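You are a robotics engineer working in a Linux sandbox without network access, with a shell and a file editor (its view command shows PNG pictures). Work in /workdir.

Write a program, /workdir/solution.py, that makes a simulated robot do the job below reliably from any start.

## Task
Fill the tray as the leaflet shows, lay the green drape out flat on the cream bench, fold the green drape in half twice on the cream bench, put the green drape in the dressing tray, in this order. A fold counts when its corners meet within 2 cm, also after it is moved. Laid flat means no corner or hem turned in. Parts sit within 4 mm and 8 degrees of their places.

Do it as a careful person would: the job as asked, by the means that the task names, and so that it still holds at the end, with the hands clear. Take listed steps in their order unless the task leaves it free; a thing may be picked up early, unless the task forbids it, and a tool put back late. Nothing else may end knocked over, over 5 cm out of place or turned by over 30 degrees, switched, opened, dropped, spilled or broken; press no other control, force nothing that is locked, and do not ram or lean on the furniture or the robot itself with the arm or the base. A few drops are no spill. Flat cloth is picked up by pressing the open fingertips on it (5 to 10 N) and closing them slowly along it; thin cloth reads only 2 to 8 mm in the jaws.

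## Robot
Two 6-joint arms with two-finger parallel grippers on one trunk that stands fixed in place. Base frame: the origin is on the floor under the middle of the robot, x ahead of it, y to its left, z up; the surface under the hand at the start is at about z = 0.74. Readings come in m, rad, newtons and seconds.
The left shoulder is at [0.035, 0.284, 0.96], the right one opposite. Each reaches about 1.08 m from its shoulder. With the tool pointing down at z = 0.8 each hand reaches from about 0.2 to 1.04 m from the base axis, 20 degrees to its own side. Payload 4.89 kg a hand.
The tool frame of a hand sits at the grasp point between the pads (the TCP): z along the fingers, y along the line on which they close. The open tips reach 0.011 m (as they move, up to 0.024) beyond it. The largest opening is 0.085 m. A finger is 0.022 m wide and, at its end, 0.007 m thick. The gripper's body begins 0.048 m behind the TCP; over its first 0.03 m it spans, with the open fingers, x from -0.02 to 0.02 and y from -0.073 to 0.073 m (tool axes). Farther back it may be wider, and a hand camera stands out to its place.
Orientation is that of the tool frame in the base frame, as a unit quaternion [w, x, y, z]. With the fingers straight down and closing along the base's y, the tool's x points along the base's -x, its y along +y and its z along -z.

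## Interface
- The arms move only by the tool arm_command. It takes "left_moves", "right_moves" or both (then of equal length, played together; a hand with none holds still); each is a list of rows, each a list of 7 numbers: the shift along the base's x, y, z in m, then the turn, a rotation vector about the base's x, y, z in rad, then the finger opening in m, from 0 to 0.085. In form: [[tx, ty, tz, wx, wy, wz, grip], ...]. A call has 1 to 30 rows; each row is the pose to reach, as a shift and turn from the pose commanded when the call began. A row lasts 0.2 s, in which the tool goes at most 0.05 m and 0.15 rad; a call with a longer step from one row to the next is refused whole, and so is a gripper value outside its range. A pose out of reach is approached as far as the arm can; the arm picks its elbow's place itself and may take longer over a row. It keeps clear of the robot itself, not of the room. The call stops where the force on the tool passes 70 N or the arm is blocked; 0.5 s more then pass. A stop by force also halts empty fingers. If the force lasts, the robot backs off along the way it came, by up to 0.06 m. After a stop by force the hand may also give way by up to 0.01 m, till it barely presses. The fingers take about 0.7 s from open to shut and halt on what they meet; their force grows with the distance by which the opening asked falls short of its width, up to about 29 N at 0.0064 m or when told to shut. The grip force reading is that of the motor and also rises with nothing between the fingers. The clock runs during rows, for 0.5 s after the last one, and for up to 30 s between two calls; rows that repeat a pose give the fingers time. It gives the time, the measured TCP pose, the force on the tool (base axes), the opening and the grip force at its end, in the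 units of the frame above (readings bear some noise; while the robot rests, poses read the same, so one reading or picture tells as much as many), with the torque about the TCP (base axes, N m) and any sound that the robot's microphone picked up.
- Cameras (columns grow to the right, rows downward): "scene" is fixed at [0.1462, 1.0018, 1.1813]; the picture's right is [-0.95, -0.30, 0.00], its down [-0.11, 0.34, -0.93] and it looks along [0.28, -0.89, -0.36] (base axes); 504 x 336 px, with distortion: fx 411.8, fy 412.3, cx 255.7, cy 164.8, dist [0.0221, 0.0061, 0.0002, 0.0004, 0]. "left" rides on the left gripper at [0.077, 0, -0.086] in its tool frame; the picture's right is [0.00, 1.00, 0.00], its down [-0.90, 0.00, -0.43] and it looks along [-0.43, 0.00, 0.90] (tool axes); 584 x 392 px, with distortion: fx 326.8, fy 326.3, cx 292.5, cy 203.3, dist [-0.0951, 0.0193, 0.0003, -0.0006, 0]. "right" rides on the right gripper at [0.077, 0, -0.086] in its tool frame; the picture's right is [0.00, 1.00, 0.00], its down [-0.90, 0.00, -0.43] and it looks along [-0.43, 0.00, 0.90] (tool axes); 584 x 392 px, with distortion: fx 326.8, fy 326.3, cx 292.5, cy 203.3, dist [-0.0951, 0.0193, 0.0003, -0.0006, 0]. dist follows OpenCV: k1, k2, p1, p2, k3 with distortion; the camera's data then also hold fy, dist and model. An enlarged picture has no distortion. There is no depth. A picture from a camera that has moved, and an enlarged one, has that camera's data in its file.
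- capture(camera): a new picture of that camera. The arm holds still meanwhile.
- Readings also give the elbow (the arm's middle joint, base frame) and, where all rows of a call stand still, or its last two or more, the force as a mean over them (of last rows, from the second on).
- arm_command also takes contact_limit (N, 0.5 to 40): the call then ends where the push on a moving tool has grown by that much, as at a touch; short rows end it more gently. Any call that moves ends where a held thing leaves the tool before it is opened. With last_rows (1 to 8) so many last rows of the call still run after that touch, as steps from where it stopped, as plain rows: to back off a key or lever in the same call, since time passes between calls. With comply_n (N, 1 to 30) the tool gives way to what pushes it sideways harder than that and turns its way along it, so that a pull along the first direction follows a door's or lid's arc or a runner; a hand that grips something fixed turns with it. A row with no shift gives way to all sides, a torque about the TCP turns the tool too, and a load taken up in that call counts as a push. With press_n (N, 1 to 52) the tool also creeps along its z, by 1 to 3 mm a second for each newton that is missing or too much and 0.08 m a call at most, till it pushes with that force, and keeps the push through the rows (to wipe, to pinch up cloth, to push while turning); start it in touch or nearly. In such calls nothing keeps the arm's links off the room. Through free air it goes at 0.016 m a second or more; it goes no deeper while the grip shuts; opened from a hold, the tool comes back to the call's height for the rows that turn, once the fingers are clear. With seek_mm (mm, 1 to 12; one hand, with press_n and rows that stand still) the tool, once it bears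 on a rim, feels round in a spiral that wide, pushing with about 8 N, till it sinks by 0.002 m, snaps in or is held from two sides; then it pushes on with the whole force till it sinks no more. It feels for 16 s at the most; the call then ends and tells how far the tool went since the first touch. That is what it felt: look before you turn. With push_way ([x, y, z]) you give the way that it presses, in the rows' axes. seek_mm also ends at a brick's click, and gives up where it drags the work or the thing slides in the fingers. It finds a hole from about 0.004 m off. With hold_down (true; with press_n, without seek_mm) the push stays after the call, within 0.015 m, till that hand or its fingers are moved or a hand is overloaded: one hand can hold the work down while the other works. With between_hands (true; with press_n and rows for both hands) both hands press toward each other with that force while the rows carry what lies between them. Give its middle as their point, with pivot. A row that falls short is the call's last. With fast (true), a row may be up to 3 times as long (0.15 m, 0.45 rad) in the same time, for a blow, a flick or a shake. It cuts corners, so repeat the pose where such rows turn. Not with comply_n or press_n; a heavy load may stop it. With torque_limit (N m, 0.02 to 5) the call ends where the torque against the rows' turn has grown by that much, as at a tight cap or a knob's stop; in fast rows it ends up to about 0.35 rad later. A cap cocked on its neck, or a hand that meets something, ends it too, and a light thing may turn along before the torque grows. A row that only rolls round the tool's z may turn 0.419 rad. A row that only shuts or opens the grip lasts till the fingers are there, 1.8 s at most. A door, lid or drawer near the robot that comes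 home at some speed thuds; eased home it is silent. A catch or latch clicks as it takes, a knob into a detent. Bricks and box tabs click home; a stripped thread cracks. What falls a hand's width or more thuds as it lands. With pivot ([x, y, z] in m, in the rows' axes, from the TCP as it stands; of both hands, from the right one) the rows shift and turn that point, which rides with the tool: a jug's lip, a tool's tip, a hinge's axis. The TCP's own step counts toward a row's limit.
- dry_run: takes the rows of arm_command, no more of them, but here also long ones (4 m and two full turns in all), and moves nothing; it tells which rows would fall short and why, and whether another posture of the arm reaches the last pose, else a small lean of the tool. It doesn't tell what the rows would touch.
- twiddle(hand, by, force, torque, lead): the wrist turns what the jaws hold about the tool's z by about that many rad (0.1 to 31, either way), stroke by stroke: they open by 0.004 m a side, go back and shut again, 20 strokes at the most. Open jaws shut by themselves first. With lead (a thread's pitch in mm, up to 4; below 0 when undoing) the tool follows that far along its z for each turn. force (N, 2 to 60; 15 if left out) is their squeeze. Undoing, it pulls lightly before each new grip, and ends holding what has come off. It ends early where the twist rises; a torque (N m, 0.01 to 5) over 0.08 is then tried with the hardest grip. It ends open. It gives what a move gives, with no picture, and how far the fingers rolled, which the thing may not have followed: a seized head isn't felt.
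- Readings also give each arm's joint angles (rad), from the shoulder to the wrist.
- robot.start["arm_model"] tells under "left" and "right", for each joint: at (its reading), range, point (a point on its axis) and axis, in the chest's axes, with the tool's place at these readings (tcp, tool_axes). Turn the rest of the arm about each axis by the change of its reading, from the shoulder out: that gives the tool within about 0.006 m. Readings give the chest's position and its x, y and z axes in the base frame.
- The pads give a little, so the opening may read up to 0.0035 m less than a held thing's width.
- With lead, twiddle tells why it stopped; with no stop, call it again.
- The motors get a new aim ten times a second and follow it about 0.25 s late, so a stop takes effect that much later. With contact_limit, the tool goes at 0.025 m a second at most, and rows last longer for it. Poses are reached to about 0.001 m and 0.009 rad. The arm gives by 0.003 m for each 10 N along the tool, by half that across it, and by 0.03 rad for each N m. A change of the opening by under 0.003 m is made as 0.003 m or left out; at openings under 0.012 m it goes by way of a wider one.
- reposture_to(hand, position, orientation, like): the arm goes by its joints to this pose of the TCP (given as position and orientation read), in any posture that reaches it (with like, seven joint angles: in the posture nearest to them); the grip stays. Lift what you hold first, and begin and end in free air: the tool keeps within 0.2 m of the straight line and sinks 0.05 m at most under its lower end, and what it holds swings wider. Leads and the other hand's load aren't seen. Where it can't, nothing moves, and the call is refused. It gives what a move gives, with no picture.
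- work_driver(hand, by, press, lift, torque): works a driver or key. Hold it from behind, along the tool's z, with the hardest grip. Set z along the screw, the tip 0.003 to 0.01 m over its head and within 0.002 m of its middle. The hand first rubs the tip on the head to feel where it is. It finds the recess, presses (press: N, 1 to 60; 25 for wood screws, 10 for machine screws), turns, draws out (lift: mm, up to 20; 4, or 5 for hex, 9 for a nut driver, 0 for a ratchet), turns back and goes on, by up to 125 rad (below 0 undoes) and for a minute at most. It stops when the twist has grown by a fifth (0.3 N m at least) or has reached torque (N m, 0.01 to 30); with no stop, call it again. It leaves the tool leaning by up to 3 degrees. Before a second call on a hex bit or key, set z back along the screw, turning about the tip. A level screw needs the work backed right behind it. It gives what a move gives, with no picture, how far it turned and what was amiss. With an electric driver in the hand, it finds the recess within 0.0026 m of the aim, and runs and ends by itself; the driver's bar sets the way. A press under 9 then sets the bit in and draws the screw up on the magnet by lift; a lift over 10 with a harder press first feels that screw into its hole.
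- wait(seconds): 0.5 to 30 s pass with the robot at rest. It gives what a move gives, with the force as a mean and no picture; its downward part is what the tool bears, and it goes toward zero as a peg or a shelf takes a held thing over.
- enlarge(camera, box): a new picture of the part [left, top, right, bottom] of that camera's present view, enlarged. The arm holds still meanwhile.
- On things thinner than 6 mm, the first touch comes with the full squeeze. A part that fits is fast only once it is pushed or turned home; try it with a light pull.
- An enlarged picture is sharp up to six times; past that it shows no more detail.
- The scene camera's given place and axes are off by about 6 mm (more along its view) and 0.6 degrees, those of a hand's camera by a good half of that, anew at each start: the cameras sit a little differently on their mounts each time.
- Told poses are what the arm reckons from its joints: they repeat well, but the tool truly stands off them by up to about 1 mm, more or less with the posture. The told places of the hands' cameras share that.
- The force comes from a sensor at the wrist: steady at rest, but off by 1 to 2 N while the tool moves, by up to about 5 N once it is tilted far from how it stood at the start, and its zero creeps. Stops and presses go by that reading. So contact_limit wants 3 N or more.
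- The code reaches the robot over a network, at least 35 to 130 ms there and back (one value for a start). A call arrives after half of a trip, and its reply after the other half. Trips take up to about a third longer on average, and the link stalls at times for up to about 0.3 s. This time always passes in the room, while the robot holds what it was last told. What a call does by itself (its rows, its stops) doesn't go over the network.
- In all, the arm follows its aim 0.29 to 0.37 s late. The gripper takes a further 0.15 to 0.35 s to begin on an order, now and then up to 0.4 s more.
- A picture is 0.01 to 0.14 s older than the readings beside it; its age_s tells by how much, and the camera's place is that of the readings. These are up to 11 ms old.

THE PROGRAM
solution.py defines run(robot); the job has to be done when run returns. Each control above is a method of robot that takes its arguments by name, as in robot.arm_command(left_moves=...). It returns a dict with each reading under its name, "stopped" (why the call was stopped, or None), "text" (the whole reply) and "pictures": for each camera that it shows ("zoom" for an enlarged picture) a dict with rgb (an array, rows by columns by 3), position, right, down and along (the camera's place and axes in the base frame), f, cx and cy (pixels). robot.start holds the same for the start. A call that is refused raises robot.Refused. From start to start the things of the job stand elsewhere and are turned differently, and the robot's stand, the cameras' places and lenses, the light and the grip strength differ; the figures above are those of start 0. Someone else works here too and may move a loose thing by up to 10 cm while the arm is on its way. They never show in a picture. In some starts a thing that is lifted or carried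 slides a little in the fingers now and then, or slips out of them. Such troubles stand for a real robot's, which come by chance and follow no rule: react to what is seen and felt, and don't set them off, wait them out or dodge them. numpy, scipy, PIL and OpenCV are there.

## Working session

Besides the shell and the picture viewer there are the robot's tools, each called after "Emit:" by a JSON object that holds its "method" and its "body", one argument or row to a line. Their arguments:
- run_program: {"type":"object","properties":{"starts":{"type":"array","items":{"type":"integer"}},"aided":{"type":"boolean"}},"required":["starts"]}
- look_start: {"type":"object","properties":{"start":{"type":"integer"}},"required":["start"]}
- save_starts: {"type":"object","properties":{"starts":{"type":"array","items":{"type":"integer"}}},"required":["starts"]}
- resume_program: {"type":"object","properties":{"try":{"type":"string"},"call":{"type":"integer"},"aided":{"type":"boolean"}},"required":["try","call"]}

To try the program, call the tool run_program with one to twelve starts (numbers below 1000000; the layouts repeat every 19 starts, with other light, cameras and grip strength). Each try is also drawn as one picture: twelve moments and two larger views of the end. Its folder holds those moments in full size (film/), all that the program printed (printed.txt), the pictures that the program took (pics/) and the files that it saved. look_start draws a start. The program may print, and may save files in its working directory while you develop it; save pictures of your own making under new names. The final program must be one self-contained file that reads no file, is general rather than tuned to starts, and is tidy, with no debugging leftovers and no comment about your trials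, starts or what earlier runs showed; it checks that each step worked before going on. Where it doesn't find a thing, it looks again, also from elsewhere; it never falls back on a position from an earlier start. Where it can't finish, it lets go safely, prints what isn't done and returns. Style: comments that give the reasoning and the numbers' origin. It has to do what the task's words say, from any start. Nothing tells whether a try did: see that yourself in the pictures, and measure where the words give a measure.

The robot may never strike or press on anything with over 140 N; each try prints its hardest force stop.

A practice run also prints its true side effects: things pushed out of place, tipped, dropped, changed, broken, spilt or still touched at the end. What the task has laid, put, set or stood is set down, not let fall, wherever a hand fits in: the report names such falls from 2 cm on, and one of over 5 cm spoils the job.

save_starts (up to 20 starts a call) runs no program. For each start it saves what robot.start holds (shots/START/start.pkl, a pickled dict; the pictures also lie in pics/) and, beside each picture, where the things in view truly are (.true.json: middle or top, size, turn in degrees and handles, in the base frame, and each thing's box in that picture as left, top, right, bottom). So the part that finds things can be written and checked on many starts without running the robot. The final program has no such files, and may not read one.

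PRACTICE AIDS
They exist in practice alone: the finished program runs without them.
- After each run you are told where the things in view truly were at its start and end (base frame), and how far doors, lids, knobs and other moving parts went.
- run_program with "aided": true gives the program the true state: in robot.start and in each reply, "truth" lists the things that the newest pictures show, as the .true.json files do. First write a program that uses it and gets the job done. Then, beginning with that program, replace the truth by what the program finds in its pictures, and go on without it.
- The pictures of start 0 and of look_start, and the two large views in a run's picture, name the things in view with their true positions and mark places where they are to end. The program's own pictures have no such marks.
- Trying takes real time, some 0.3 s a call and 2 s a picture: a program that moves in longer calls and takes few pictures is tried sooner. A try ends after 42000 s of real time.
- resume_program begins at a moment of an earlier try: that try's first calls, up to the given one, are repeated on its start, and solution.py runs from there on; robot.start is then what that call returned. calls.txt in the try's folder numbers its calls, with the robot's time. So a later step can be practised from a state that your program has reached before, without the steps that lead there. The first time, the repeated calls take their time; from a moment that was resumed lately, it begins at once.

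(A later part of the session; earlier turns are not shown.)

View /workdir/out/a.png

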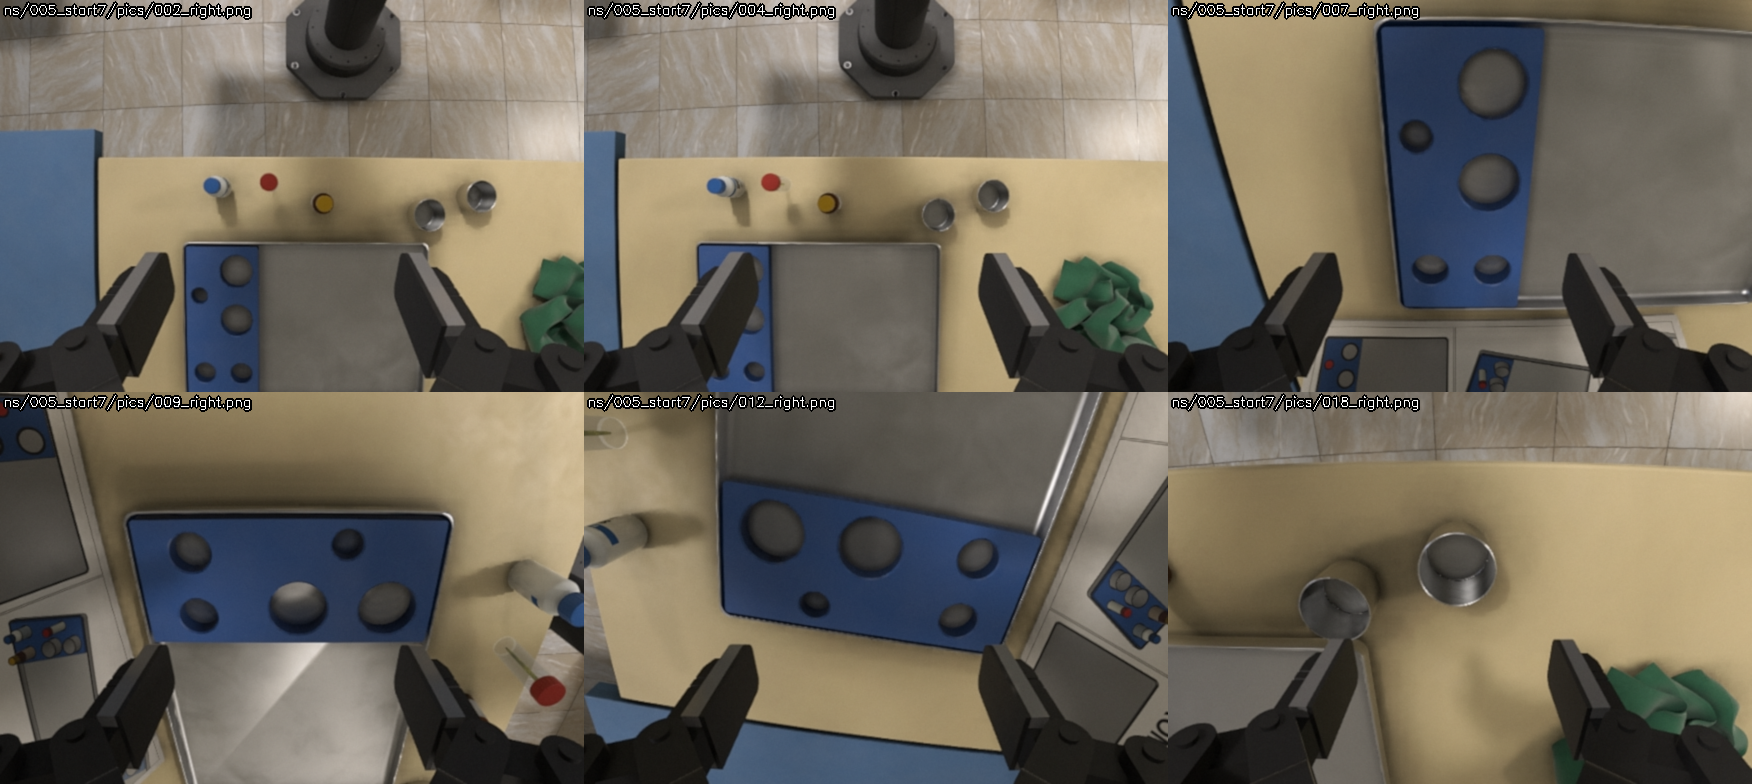

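```bash
cd /workdir; cat dev/lib.py; ls dev runs
```

```text
import numpy as np, cv2, time
from scipy.spatial.transform import Rotation as Rot
DOWN=Rot.from_quat([0,1,0,0]); ZB=0.74
BASE={'left':np.array([0.06,0.42,0.96]),'right':np.array([0.06,-0.42,0.96])}
def rq(q): return Rot.from_quat([q[1],q[2],q[3],q[0]])
def ori(yaw=0,pitch=0):
    return Rot.from_euler('z',yaw,degrees=True)*Rot.from_euler('y',-pitch,degrees=True)*DOWN
def P(xy,z): return np.array([xy[0],xy[1],z],float)
def unit(v): v=np.asarray(v,float); return v/np.linalg.norm(v)
def ang(v): return np.degrees(np.arctan2(v[1],v[0]))
def dirv(a): return np.array([np.cos(np.radians(a)),np.sin(np.radians(a))])
def stretch(h,p,r):
    z=r.apply([0,0,1]); w=np.asarray(p)-0.242*z-BASE[h]; s=1 if h=='left' else -1
    a=np.arctan2(w[1],w[0])+s*np.arcsin(min(1,0.134/np.hypot(w[0],w[1])))
    n=np.array([-np.sin(a),np.cos(a),0]); a5=unit(np.cross(n,z))*-1
    q=w-0.1*a5; q=q-n*(q@n)
    return np.linalg.norm(q)
def lean(h,p,r,lim=0.80):
    d=unit((np.asarray(p)-BASE[h])[:2]); ax=np.array([d[1],-d[0],0])
    for t in range(0,75,2):
        r2=Rot.from_rotvec(ax*np.radians(t))*r
        if stretch(h,p,r2)<lim: return r2
    return Rot.from_rotvec(ax*np.radians(45))*r
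def KD(p): return np.array([[p['f'],0,p['cx']],[0,p.get('fy',p['f']),p['cy']],[0,0,1.]]), np.array(p.get('dist',np.zeros(5)),float)
def AX(p): return np.array([p['right'],p['down'],p['along']],float)
def proj(p,X):
    K,D=KD(p); X=np.asarray(X,float); c=(X-p['position'])@AX(p).T
    x=c[...,0]/c[...,2]; y=c[...,1]/c[...,2]; r2=x*x+y*y; s=1+D[0]*r2+D[1]*r2*r2+D[4]*r2**3
    xd=x*s+2*D[2]*x*y+D[3]*(r2+2*x*x); yd=y*s+D[2]*(r2+2*y*y)+2*D[3]*x*y
    return np.stack([K[0,0]*xd+K[0,2],K[1,1]*yd+K[1,2]],-1)
def ortho(p,x0,x1,y0,y1,z,res):
    xs=np.arange(x1,x0,-res); ys=np.arange(y1,y0,-res)
    X=np.stack([*np.meshgrid(xs,ys,indexing='ij'),np.full((len(xs),len(ys)),z)],-1)
    uv=proj(p,X).astype(np.float32); return cv2.remap(p['rgb'],uv[...,0],uv[...,1],cv2.INTER_LINEAR)
def truth(o,name): return [t for t in o['truth'] if t['name']==name]
def drape(o):
    t=truth(o,'green drape'); return t[0] if t else None
class R:
    def __init__(s,robot):
        s.r=robot; s.last=robot.start; s.cmd={}; s.g={}; s.n=0; s.T0=time.time()
        for h in BASE:
            s.sync(h); w=s.last[h+'_grip_width']; s.g[h]=min(0.085,w) if s.last[h+'_grip_force']<10 else 0
    def sync(s,h): s.cmd[h]=(np.array(s.last[h+'_position']),rq(s.last[h+'_orientation']))
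    def pos(s,h): return s.cmd[h][0].copy()
    def rot(s,h): return s.cmd[h][1]
    def w(s,h): return s.last[h+'_grip_width']
    def path(s,paths,step=0.045,gstep=1,**kw):
        cur={h:(s.pos(h),s.rot(h),s.g[h]) for h in paths}; rows={h:[] for h in paths}
        for k in range(len(next(iter(paths.values())))):
            n=1; tg={}
            for h in paths:
                p,r,g=(list(paths[h][k])+[None,None])[:3]
                p=cur[h][0] if p is None else np.array(p,float); r=cur[h][1] if r is None else r; g=cur[h][2] if g is None else g
                r=lean(h,p,r); tg[h]=(p,r,g)
                n=max(n,int(np.ceil(np.linalg.norm(p-cur[h][0])/step-1e-6)),int(np.ceil((r*cur[h][1].inv()).magnitude()/0.145)),int(np.ceil(abs(g-cur[h][2])/gstep)))
            for h in paths:
                p0,r0,g0=cur[h]; p,r,g=tg[h]; rv=(r*r0.inv()).as_rotvec()
                for i in range(1,n+1):
                    t=i/n; rows[h].append((p0+(p-p0)*t,Rot.from_rotvec(rv*t)*r0,g0+(g-g0)*t))
                cur[h]=tg[h]
        N=len(next(iter(rows.values())))
        for a in range(0,N,30):
            args={}
            for h in paths:
                b=s.cmd[h]
                args[h+'_moves']=[[*map(float,p-b[0]),*map(float,(r*b[1].inv()).as_rotvec()),float(np.clip(g,0,0.085))] for p,r,g in rows[h][a:a+30]]
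                e=rows[h][a:a+30][-1]; s.cmd[h]=e[:2]; s.g[h]=e[2]
            s.last=s.r.arm_command(**args,**kw)
            for h in paths:
                err=np.linalg.norm(s.last[h+'_position']-s.cmd[h][0])
                if s.last['stopped'] or 'press_n' in kw: s.sync(h)
                elif err>0.012: raise RuntimeError(('SHORT',h,round(err,3),[l for l in s.last['text'].split('\n') if 'short' in l]))
            if s.last['stopped']:
                if 'as much as was asked' not in s.last['stopped']: print('stopped',s.last['stopped'][:90])
                break
        return s.last
    def go(s,h,p=None,r=None,g=None,**kw): return s.path({h:[(p,r,g)]},**kw)
    def cap(s,c):
        s.seen=s.r.capture(camera=c); return s.seen['pictures'][c]
    def rep(s,tag):
        o=s.last; print(tag,'t',o['time'],'real',int(time.time()-s.T0),*[f"| {o[h+'_position']} F{o[h+'_ft_force']} w{o[h+'_grip_width']}" for h in BASE])
    def pinch(s,tg,opening=0.035,force=7,z=ZB,pics=True):
        # tg: hand -> (xy, rot)
        s.path({h:[(P(xy,z+0.08),r,opening),(P(xy,z+0.033),)] for h,(xy,r) in tg.items()})
        for h,(xy,r) in tg.items(): s.go(h,P(xy,z+0.012),contact_limit=4,step=0.005)
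        if pics: [s.cap(h) for h in tg]
        s.path({h:[(None,None,opening)]*2+[(None,None,0),(None,)] for h in tg},gstep=0.004,press_n=force)
        if pics: [s.cap(h) for h in tg]
    def view(s,h,xy,z=1.35,yaw=0,tag=None):
        r=ori(yaw,0); p=P(xy,z)-r.apply([0.077,0,-0.086])
        s.go(h,p,r,0.085); return s.snap(h,tag)
    def snap(s,h,tag=None):
        pic=s.cap(h); d=drape(s.seen)
        im=ortho(pic,s.c[0]-0.42,s.c[0]+0.28,s.c[1]-0.2,s.c[1]+0.62,0.742,0.002)[:,:,::-1].copy()
        if d:
            for k,c in enumerate(d['own_corners']):
                q=(int((s.c[1]+0.62-c[1])/0.002),int((s.c[0]+0.28-c[0])/0.002)); cv2.circle(im,q,2,(0,0,255),-1); cv2.putText(im,str(k),(q[0]+3,q[1]-3),0,0.4,(0,0,255))
            print(' ',tag,d['own_corners'],d['lies_open'])
        s.n+=1; cv2.imwrite(f'top{s.n:02d}_{tag}.png',im); return pic

def green(rgb):
    f=cv2.GaussianBlur(rgb.astype(np.float32),(0,0),0.8)+4
    return np.log(f[...,1]/f[...,0])>0.13
class Top:
    def __init__(s,pic,box,res=0.001,z=0.742):
        s.box=box; s.res=res; s.rgb=ortho(pic,*box,z,res); m=green(s.rgb).astype(np.uint8)
        m=cv2.morphologyEx(m,cv2.MORPH_OPEN,np.ones((3,3)))
        cs,_=cv2.findContours(m,cv2.RETR_EXTERNAL,cv2.CHAIN_APPROX_NONE); c=max(cs,key=cv2.contourArea)[:,0]
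        s.area=cv2.contourArea(c)*res*res
        pts=np.c_[box[1]-c[:,1]*res,box[3]-c[:,0]*res]
        if np.sum(pts[:,0]*np.roll(pts[:,1],-1)-pts[:,1]*np.roll(pts[:,0],-1))<0: pts=pts[::-1]
        from scipy.ndimage import gaussian_filter1d
        pts=gaussian_filter1d(pts,1.5,axis=0,mode='wrap'); pts=np.vstack([pts,pts[:1]])
        L=np.r_[0,np.cumsum(np.linalg.norm(np.diff(pts,axis=0),axis=1))]; t=np.arange(0,L[-1],0.001)
        s.pts=np.c_[np.interp(t,L,pts[:,0]),np.interp(t,L,pts[:,1])]
    def at(s,i): return s.pts[i%len(s.pts)]
    def corner_near(s,xy,arm=25):
        i0=np.argmin(np.linalg.norm(s.pts-np.asarray(xy)[:2],axis=1))
        def sharp(i): return unit(s.at(i+10)-s.at(i))@unit(s.at(i-10)-s.at(i))
        i=max(range(i0-12,i0+13),key=sharp)
        return s.at(i),unit(s.at(i+arm)-s.at(i+4)),unit(s.at(i-arm)-s.at(i-4)),i
def wrap(a): return (a+180)%360-180
def yaw_near(h,xy,axis_yaw,pref=None):
    # either way round closes along the same line
    pref=ang(np.asarray(xy)-BASE[h][:2]) if pref is None else pref
    return pref+(axis_yaw-pref+90)%180-90
def lay(b,ends,yaws,d,L,travel,zend=0.772,step=0.035):
    # hands come down along d; ends: hand->xy
    prof=[(0,L+0.045),(0.07,L+0.025),(0.16,L-0.04),(travel-0.03,zend-ZB+0.035),(travel,zend-ZB)]
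    b.path({h:[(P(ends[h]-d*travel,ZB+prof[0][1]),ori(yaws[h]))]+[(None,)]*3 for h in ends},step=0.04)
    b.path({h:[(P(ends[h]-d*(travel-s),ZB+z),ori(yaws[h])) for s,z in prof[1:]] for h in ends},step=step)
def pinch_pose(h,xy,axis_yaw,pref=None):
    y0=yaw_near(h,xy,axis_yaw,pref); out=ang(np.asarray(xy)-BASE[h][:2]); best=None
    for dy in range(0,91,5):
        y=y0+np.clip(wrap(out-y0),-dy,dy)
        for t in range(0,36,5):
            r=ori(y,t); p=P(xy,ZB)-r.apply([0.011*(t>0),0,0.023])
            if max(stretch(h,p,r),stretch(h,p+[0,0,0.05],r))<0.799:
                if best is None or dy+t<best[0]: best=(dy+t,p,r,y,t)
                break
    if best is None: raise RuntimeError('out of reach %s'%xy)
    return best[1:]
def pinch2(b,tg,opening=0.04,force=8,pics=True,rows=6,zs=ZB):
    # tg: hand -> (xy, axis yaw)
    ps={h:pinch_pose(h,xy,y) for h,(xy,y) in tg.items()}; up=np.array([0,0,1.]); o=(zs-ZB)*up
    b.path({h:[(p+o+0.05*up,r,opening),(p+o+0.01*up,)] for h,(p,r,y,t) in ps.items()})
    for h,(p,r,y,t) in ps.items(): b.go(h,p+o-0.008*up,contact_limit=4,step=0.005)
    if pics: [b.cap(h) for h in tg]
    b.path({h:[(None,None,opening)]*2+[(None,None,0)] for h in tg},gstep=opening/rows+1e-6,press_n=force,push_way=[0,0,-1])
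    if pics: [b.cap(h) for h in tg]
    print('  pinch',{h:(round(v[2]),v[3],b.w(h)) for h,v in ps.items()},b.last['time'])
    return {h:v[2] for h,v in ps.items()}
def taut(b,most):
    l,r=b.pos('left'),b.pos('right'); u=unit(l-r); s=np.linalg.norm(l-r)
    o=b.go('left',l+u*(most-s),step=0.005,contact_limit=3)
    print('  taut',round(s,3),'->',round(np.linalg.norm(b.pos('left')-b.pos('right')),3),bool(o['stopped']),o['left_ft_force'],o['right_ft_force'],b.w('left'),b.w('right'))
    return np.linalg.norm(b.pos('left')-b.pos('right'))
def lay2(b,ends,yaws,d,L,travel,zend,most=None):
    b.path({h:[(P(ends[h]-d*travel,ZB+L+0.045),ori(yaws[h]))] for h in ends},step=0.04)
    if most:
        s=taut(b,most)-0.006; ends['left']=ends['right']+unit(ends['left']-ends['right'])*s
    else: b.path({h:[(None,)]*4 for h in ends})
    prof=[(0.04,L+0.03),(0.13,L-0.02),(travel-0.025,zend+0.03),(travel,zend)]
    b.path({h:[(P(ends[h]-d*(travel-s),ZB+z),ori(yaws[h])) for s,z in prof] for h in ends},step=0.035)
def wrench(b,h): return np.array(b.last[h+'_ft_force']),np.array(b.last[h+'_ft_torque'])
def pinch3(b,h,xy,axis_yaw,opening=0.04,force=8,rows=8,level=4,pics=False):
    p,r,y,t=pinch_pose(h,xy,axis_yaw); up=np.array([0,0,1.]); log=[]
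    b.path({h:[(p+0.05*up,r,opening),(p+0.014*up,),(None,)]}); F0,T0=wrench(b,h)
    b.go(h,p-0.008*up,contact_limit=4,step=0.005)
    for k in range(level+1):
        b.path({h:[(None,)]*2},press_n=force,push_way=[0,0,-1]); F,T=wrench(b,h); F=F-F0; T=T-T0
        ya=b.rot(h).apply([0,1,0]); ax=unit(np.cross(ya,up))
        lever=(T@ax-np.cross(b.rot(h).apply([0,0,0.023]),F*[1,1,0])@ax)/max(F[2],1)
        log.append('%.0fN/%d'%(F[2],lever*1000))
        if abs(lever)<0.3*opening or k==level: break
        s=np.sign(lever); q=Rot.from_rotvec(ax*s*np.radians(1.3)); piv=b.pos(h)+b.rot(h).apply([0,s*(opening/2+0.003),0.023])
        b.go(h,piv+q.apply(b.pos(h)-piv)+0.0005*up,q*b.rot(h))
    if pics: b.cap(h)
    b.path({h:[(None,None,0)]},gstep=opening/rows+1e-6,press_n=force,push_way=[0,0,-1]); F,T=wrench(b,h)
    if pics: b.cap(h)
    print('  pinch',h,round(y),t,'op',opening,'rows',rows,log,'->',b.w(h),round((F-F0)[2],1),'t',b.last['time'])
    return y

def grab(b,h,xy,yaw,op=0.046,tries=3,inward=None):
    for k in range(tries):
        y=pinch3(b,h,xy,yaw,op,9,12)
        if b.w(h)>0.0018: return y
        b.go(h,b.pos(h)+[0,0,0.002],None,op+0.005,gstep=0.015); b.go(h,b.pos(h)+[0,0,0.02])
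        if inward is not None: xy=xy+0.005*inward
    raise RuntimeError('no grip')
UP=np.array([0,0,1.])
def pinch4(b,tg,opening=0.046,force=8,rows=12,level=3,pics=False,zs=ZB):
    ps={h:pinch_pose(h,xy,y) for h,(xy,y) in tg.items()}; o=(zs-ZB)*UP; log={h:[] for h in tg}
    b.path({h:[(p+o+0.05*UP,r,opening),(p+o+0.008*UP,),(None,)] for h,(p,r,y,t) in ps.items()}); W0={h:wrench(b,h) for h in tg}
    for k in range(level+1):
        b.path({h:[(None,)]*(4 if k==0 else 2) for h in tg},press_n=force,push_way=[0,0,-1]); fix={}
        for h in tg:
            F,T=wrench(b,h); F=F-W0[h][0]; T=T-W0[h][1]; r=b.rot(h)
            ax=unit(np.cross(r.apply([0,1,0]),UP)); lever=(T@ax-np.cross(r.apply([0,0,0.023]),F*[1,1,0])@ax)/max(F[2],1)
            log[h].append('%.0fN/%d'%(F[2],lever*1000))
            if abs(lever)>0.3*opening:
                s=np.sign(lever); q=Rot.from_rotvec(ax*s*np.radians(1.3)); piv=b.pos(h)+r.apply([0,s*(opening/2+0.003),0.023])
                fix[h]=[(piv+q.apply(b.pos(h)-piv)+0.0005*UP,q*r)]
        if not fix or k==level: break
        b.path(fix)
    t0=b.last['time']
    if pics: [b.cap(h) for h in tg]
    b.path({h:[(b.pos(h)+b.rot(h).apply([0.0003*(k%2),0,0]),None,g) for k,g in enumerate(np.linspace(opening,0,rows+1)[1:])]+[(None,)]*2 for h in tg},press_n=force,push_way=[0,0,-1])
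    if pics: [b.cap(h) for h in tg]
    print('  pinch',{h:(round(v[2]),v[3],log[h],b.w(h)) for h,v in ps.items()},'close %.1f s'%(b.last['time']-t0),'t',b.last['time'],'real',int(time.time()-b.T0))
    return {h:v[2] for h,v in ps.items()}
def corners(b,h='left'):
    return np.array(drape(b.seen)['own_corners'])[:,:2]
def tip_pose(h,xy,z,yaw,pitch=0):
    r=lean(h,P(xy,z+0.023),ori(yaw,pitch)); return P(xy,z)-r.apply([0,0,0.023]),r
def pinch5(b,tg,opening=0.046,force=8,rows=12,level=3,pics=False,zs=ZB):
    # tg: hand -> (xy, yaw, pitch): exact orientation
    ps={}
    for h,(xy,y,t) in tg.items():
        r=ori(y,t); ps[h]=(P(xy,ZB)-r.apply([0.011*np.sign(t),0,0.023]),r,y,t)
    o=(zs-ZB)*UP; log={h:[] for h in tg}; st={h:[1.0,0] for h in tg}
    b.path({h:[(p+o+0.05*UP,r,opening),(p+o+0.008*UP,),(None,)] for h,(p,r,y,t) in ps.items()}); W0={h:wrench(b,h) for h in tg}
    for k in range(level+1):
        b.path({h:[(None,)]*(4 if k==0 else 2) for h in tg},press_n=force,push_way=[0,0,-1]); fix={}
        for h in tg:
            F,T=wrench(b,h); F=F-W0[h][0]; T=T-W0[h][1]; r=b.rot(h)
            ax=unit(np.cross(r.apply([0,1,0]),UP)); lever=(T@ax-np.cross(r.apply([0,0,0.023]),F*[1,1,0])@ax)/max(F[2],1)
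            log[h].append('%.0fN/%d'%(F[2],lever*1000))
            if abs(lever)>0.22*opening:
                s=np.sign(lever); st[h]=[st[h][0]*(0.5 if s==-st[h][1] else 1),s]; q=Rot.from_rotvec(ax*s*np.radians(st[h][0])); piv=b.pos(h)+r.apply([0,s*(opening/2+0.003),0.023])
                fix[h]=[(piv+q.apply(b.pos(h)-piv)+0.0005*UP,q*r)]
        if not fix or k==level: break
        b.path(fix)
    t0=b.last['time']
    if pics: [b.cap(h) for h in tg]
    gs=list(np.linspace(opening,0,rows+1)[1:])+[0]
    for k in range(4):
        o=b.path({h:[(None,None,g) for g in gs] for h in tg},press_n=force,push_way=[0,0,-1])
        if not o['stopped']: break
        w=max(b.w(h) for h in tg); gs=[g for g in gs if g<w-0.002]+[0]; b.g.update({h:w for h in tg})
    if pics: [b.cap(h) for h in tg]
    print('  pinch',{h:(round(v[2]),v[3],log[h],b.w(h)) for h,v in ps.items()},'close %.1f s'%(b.last['time']-t0),'t',b.last['time'],'real',int(time.time()-b.T0))
def tipat(xy,z,yaw,pitch):
    # pose whose lowest fingertip edge is at (xy,z)
    r=ori(yaw,pitch); return P(xy,z)-r.apply([0.011*np.clip(pitch/10,-1,1),0,0.023]),r
def dry(b,h,p,r):
    o=b.r.dry_run(**{h+'_moves':[[*map(float,p-b.pos(h)),*map(float,(r*b.rot(h).inv()).as_rotvec()),float(b.g[h])]]})
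    return o['text']
def draw(b,ys,oris,front,xend,L,z0=ZB,ztip=0.011,rim=None):
    # lift, hang in front of the edge, draw away over it
    T=lambda h,x,z:tipat([x,ys[h]],z,*oris[h])
    b.path({h:[T(h,front-0.035,ZB+L+0.03),T(h,front-0.035,ZB+L+0.03)] for h in ys},step=0.03)
    [b.cap(h) for h in ys]; print('hang',drape(b.seen)['own_corners'],[(b.w(h),b.last[h+'_ft_force']) for h in ys])
    b.path({h:[T(h,front-0.035,ZB+0.06),T(h,front+0.03,ZB+0.04),T(h,xend-0.03,z0+0.03),T(h,xend,z0+ztip)] for h in ys},step=0.03)
    [b.cap(h) for h in ys]
    b.path({h:[(None,None,0.05),(b.pos(h)+[0,0,0.06],)] for h in ys},gstep=0.017)
dev:
base.py
cam.py
e1.py
e10.py
e11.py
e12.py
e13.py
e14.py
e15.py
e16.py
e17.py
e18.py
e2.py
e3.py
e4.py
e5.py
e6.py
e7.py
e8.py
e9.py
lib.py
mont.py
show.py
show2.py
t1.py
t2.py
tops.sh

runs:
002_start1
003_start0
004_start0
005_start7
005_start8
006_start8
007_start8
008_start10
008_start4
008_start8
008_start9
009_start10
009_start15
009_start4
009_start8
009_start9
010_start10
010_start15
010_start4
010_start8
011_start10
011_start4
011_start8
011_start9
012_start8
013_start8
014_start8
015_start8
016_start8
017_start8
018_start8
019_start8
020_start8
021_start8
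022_start8
023_start8
024_start8
```

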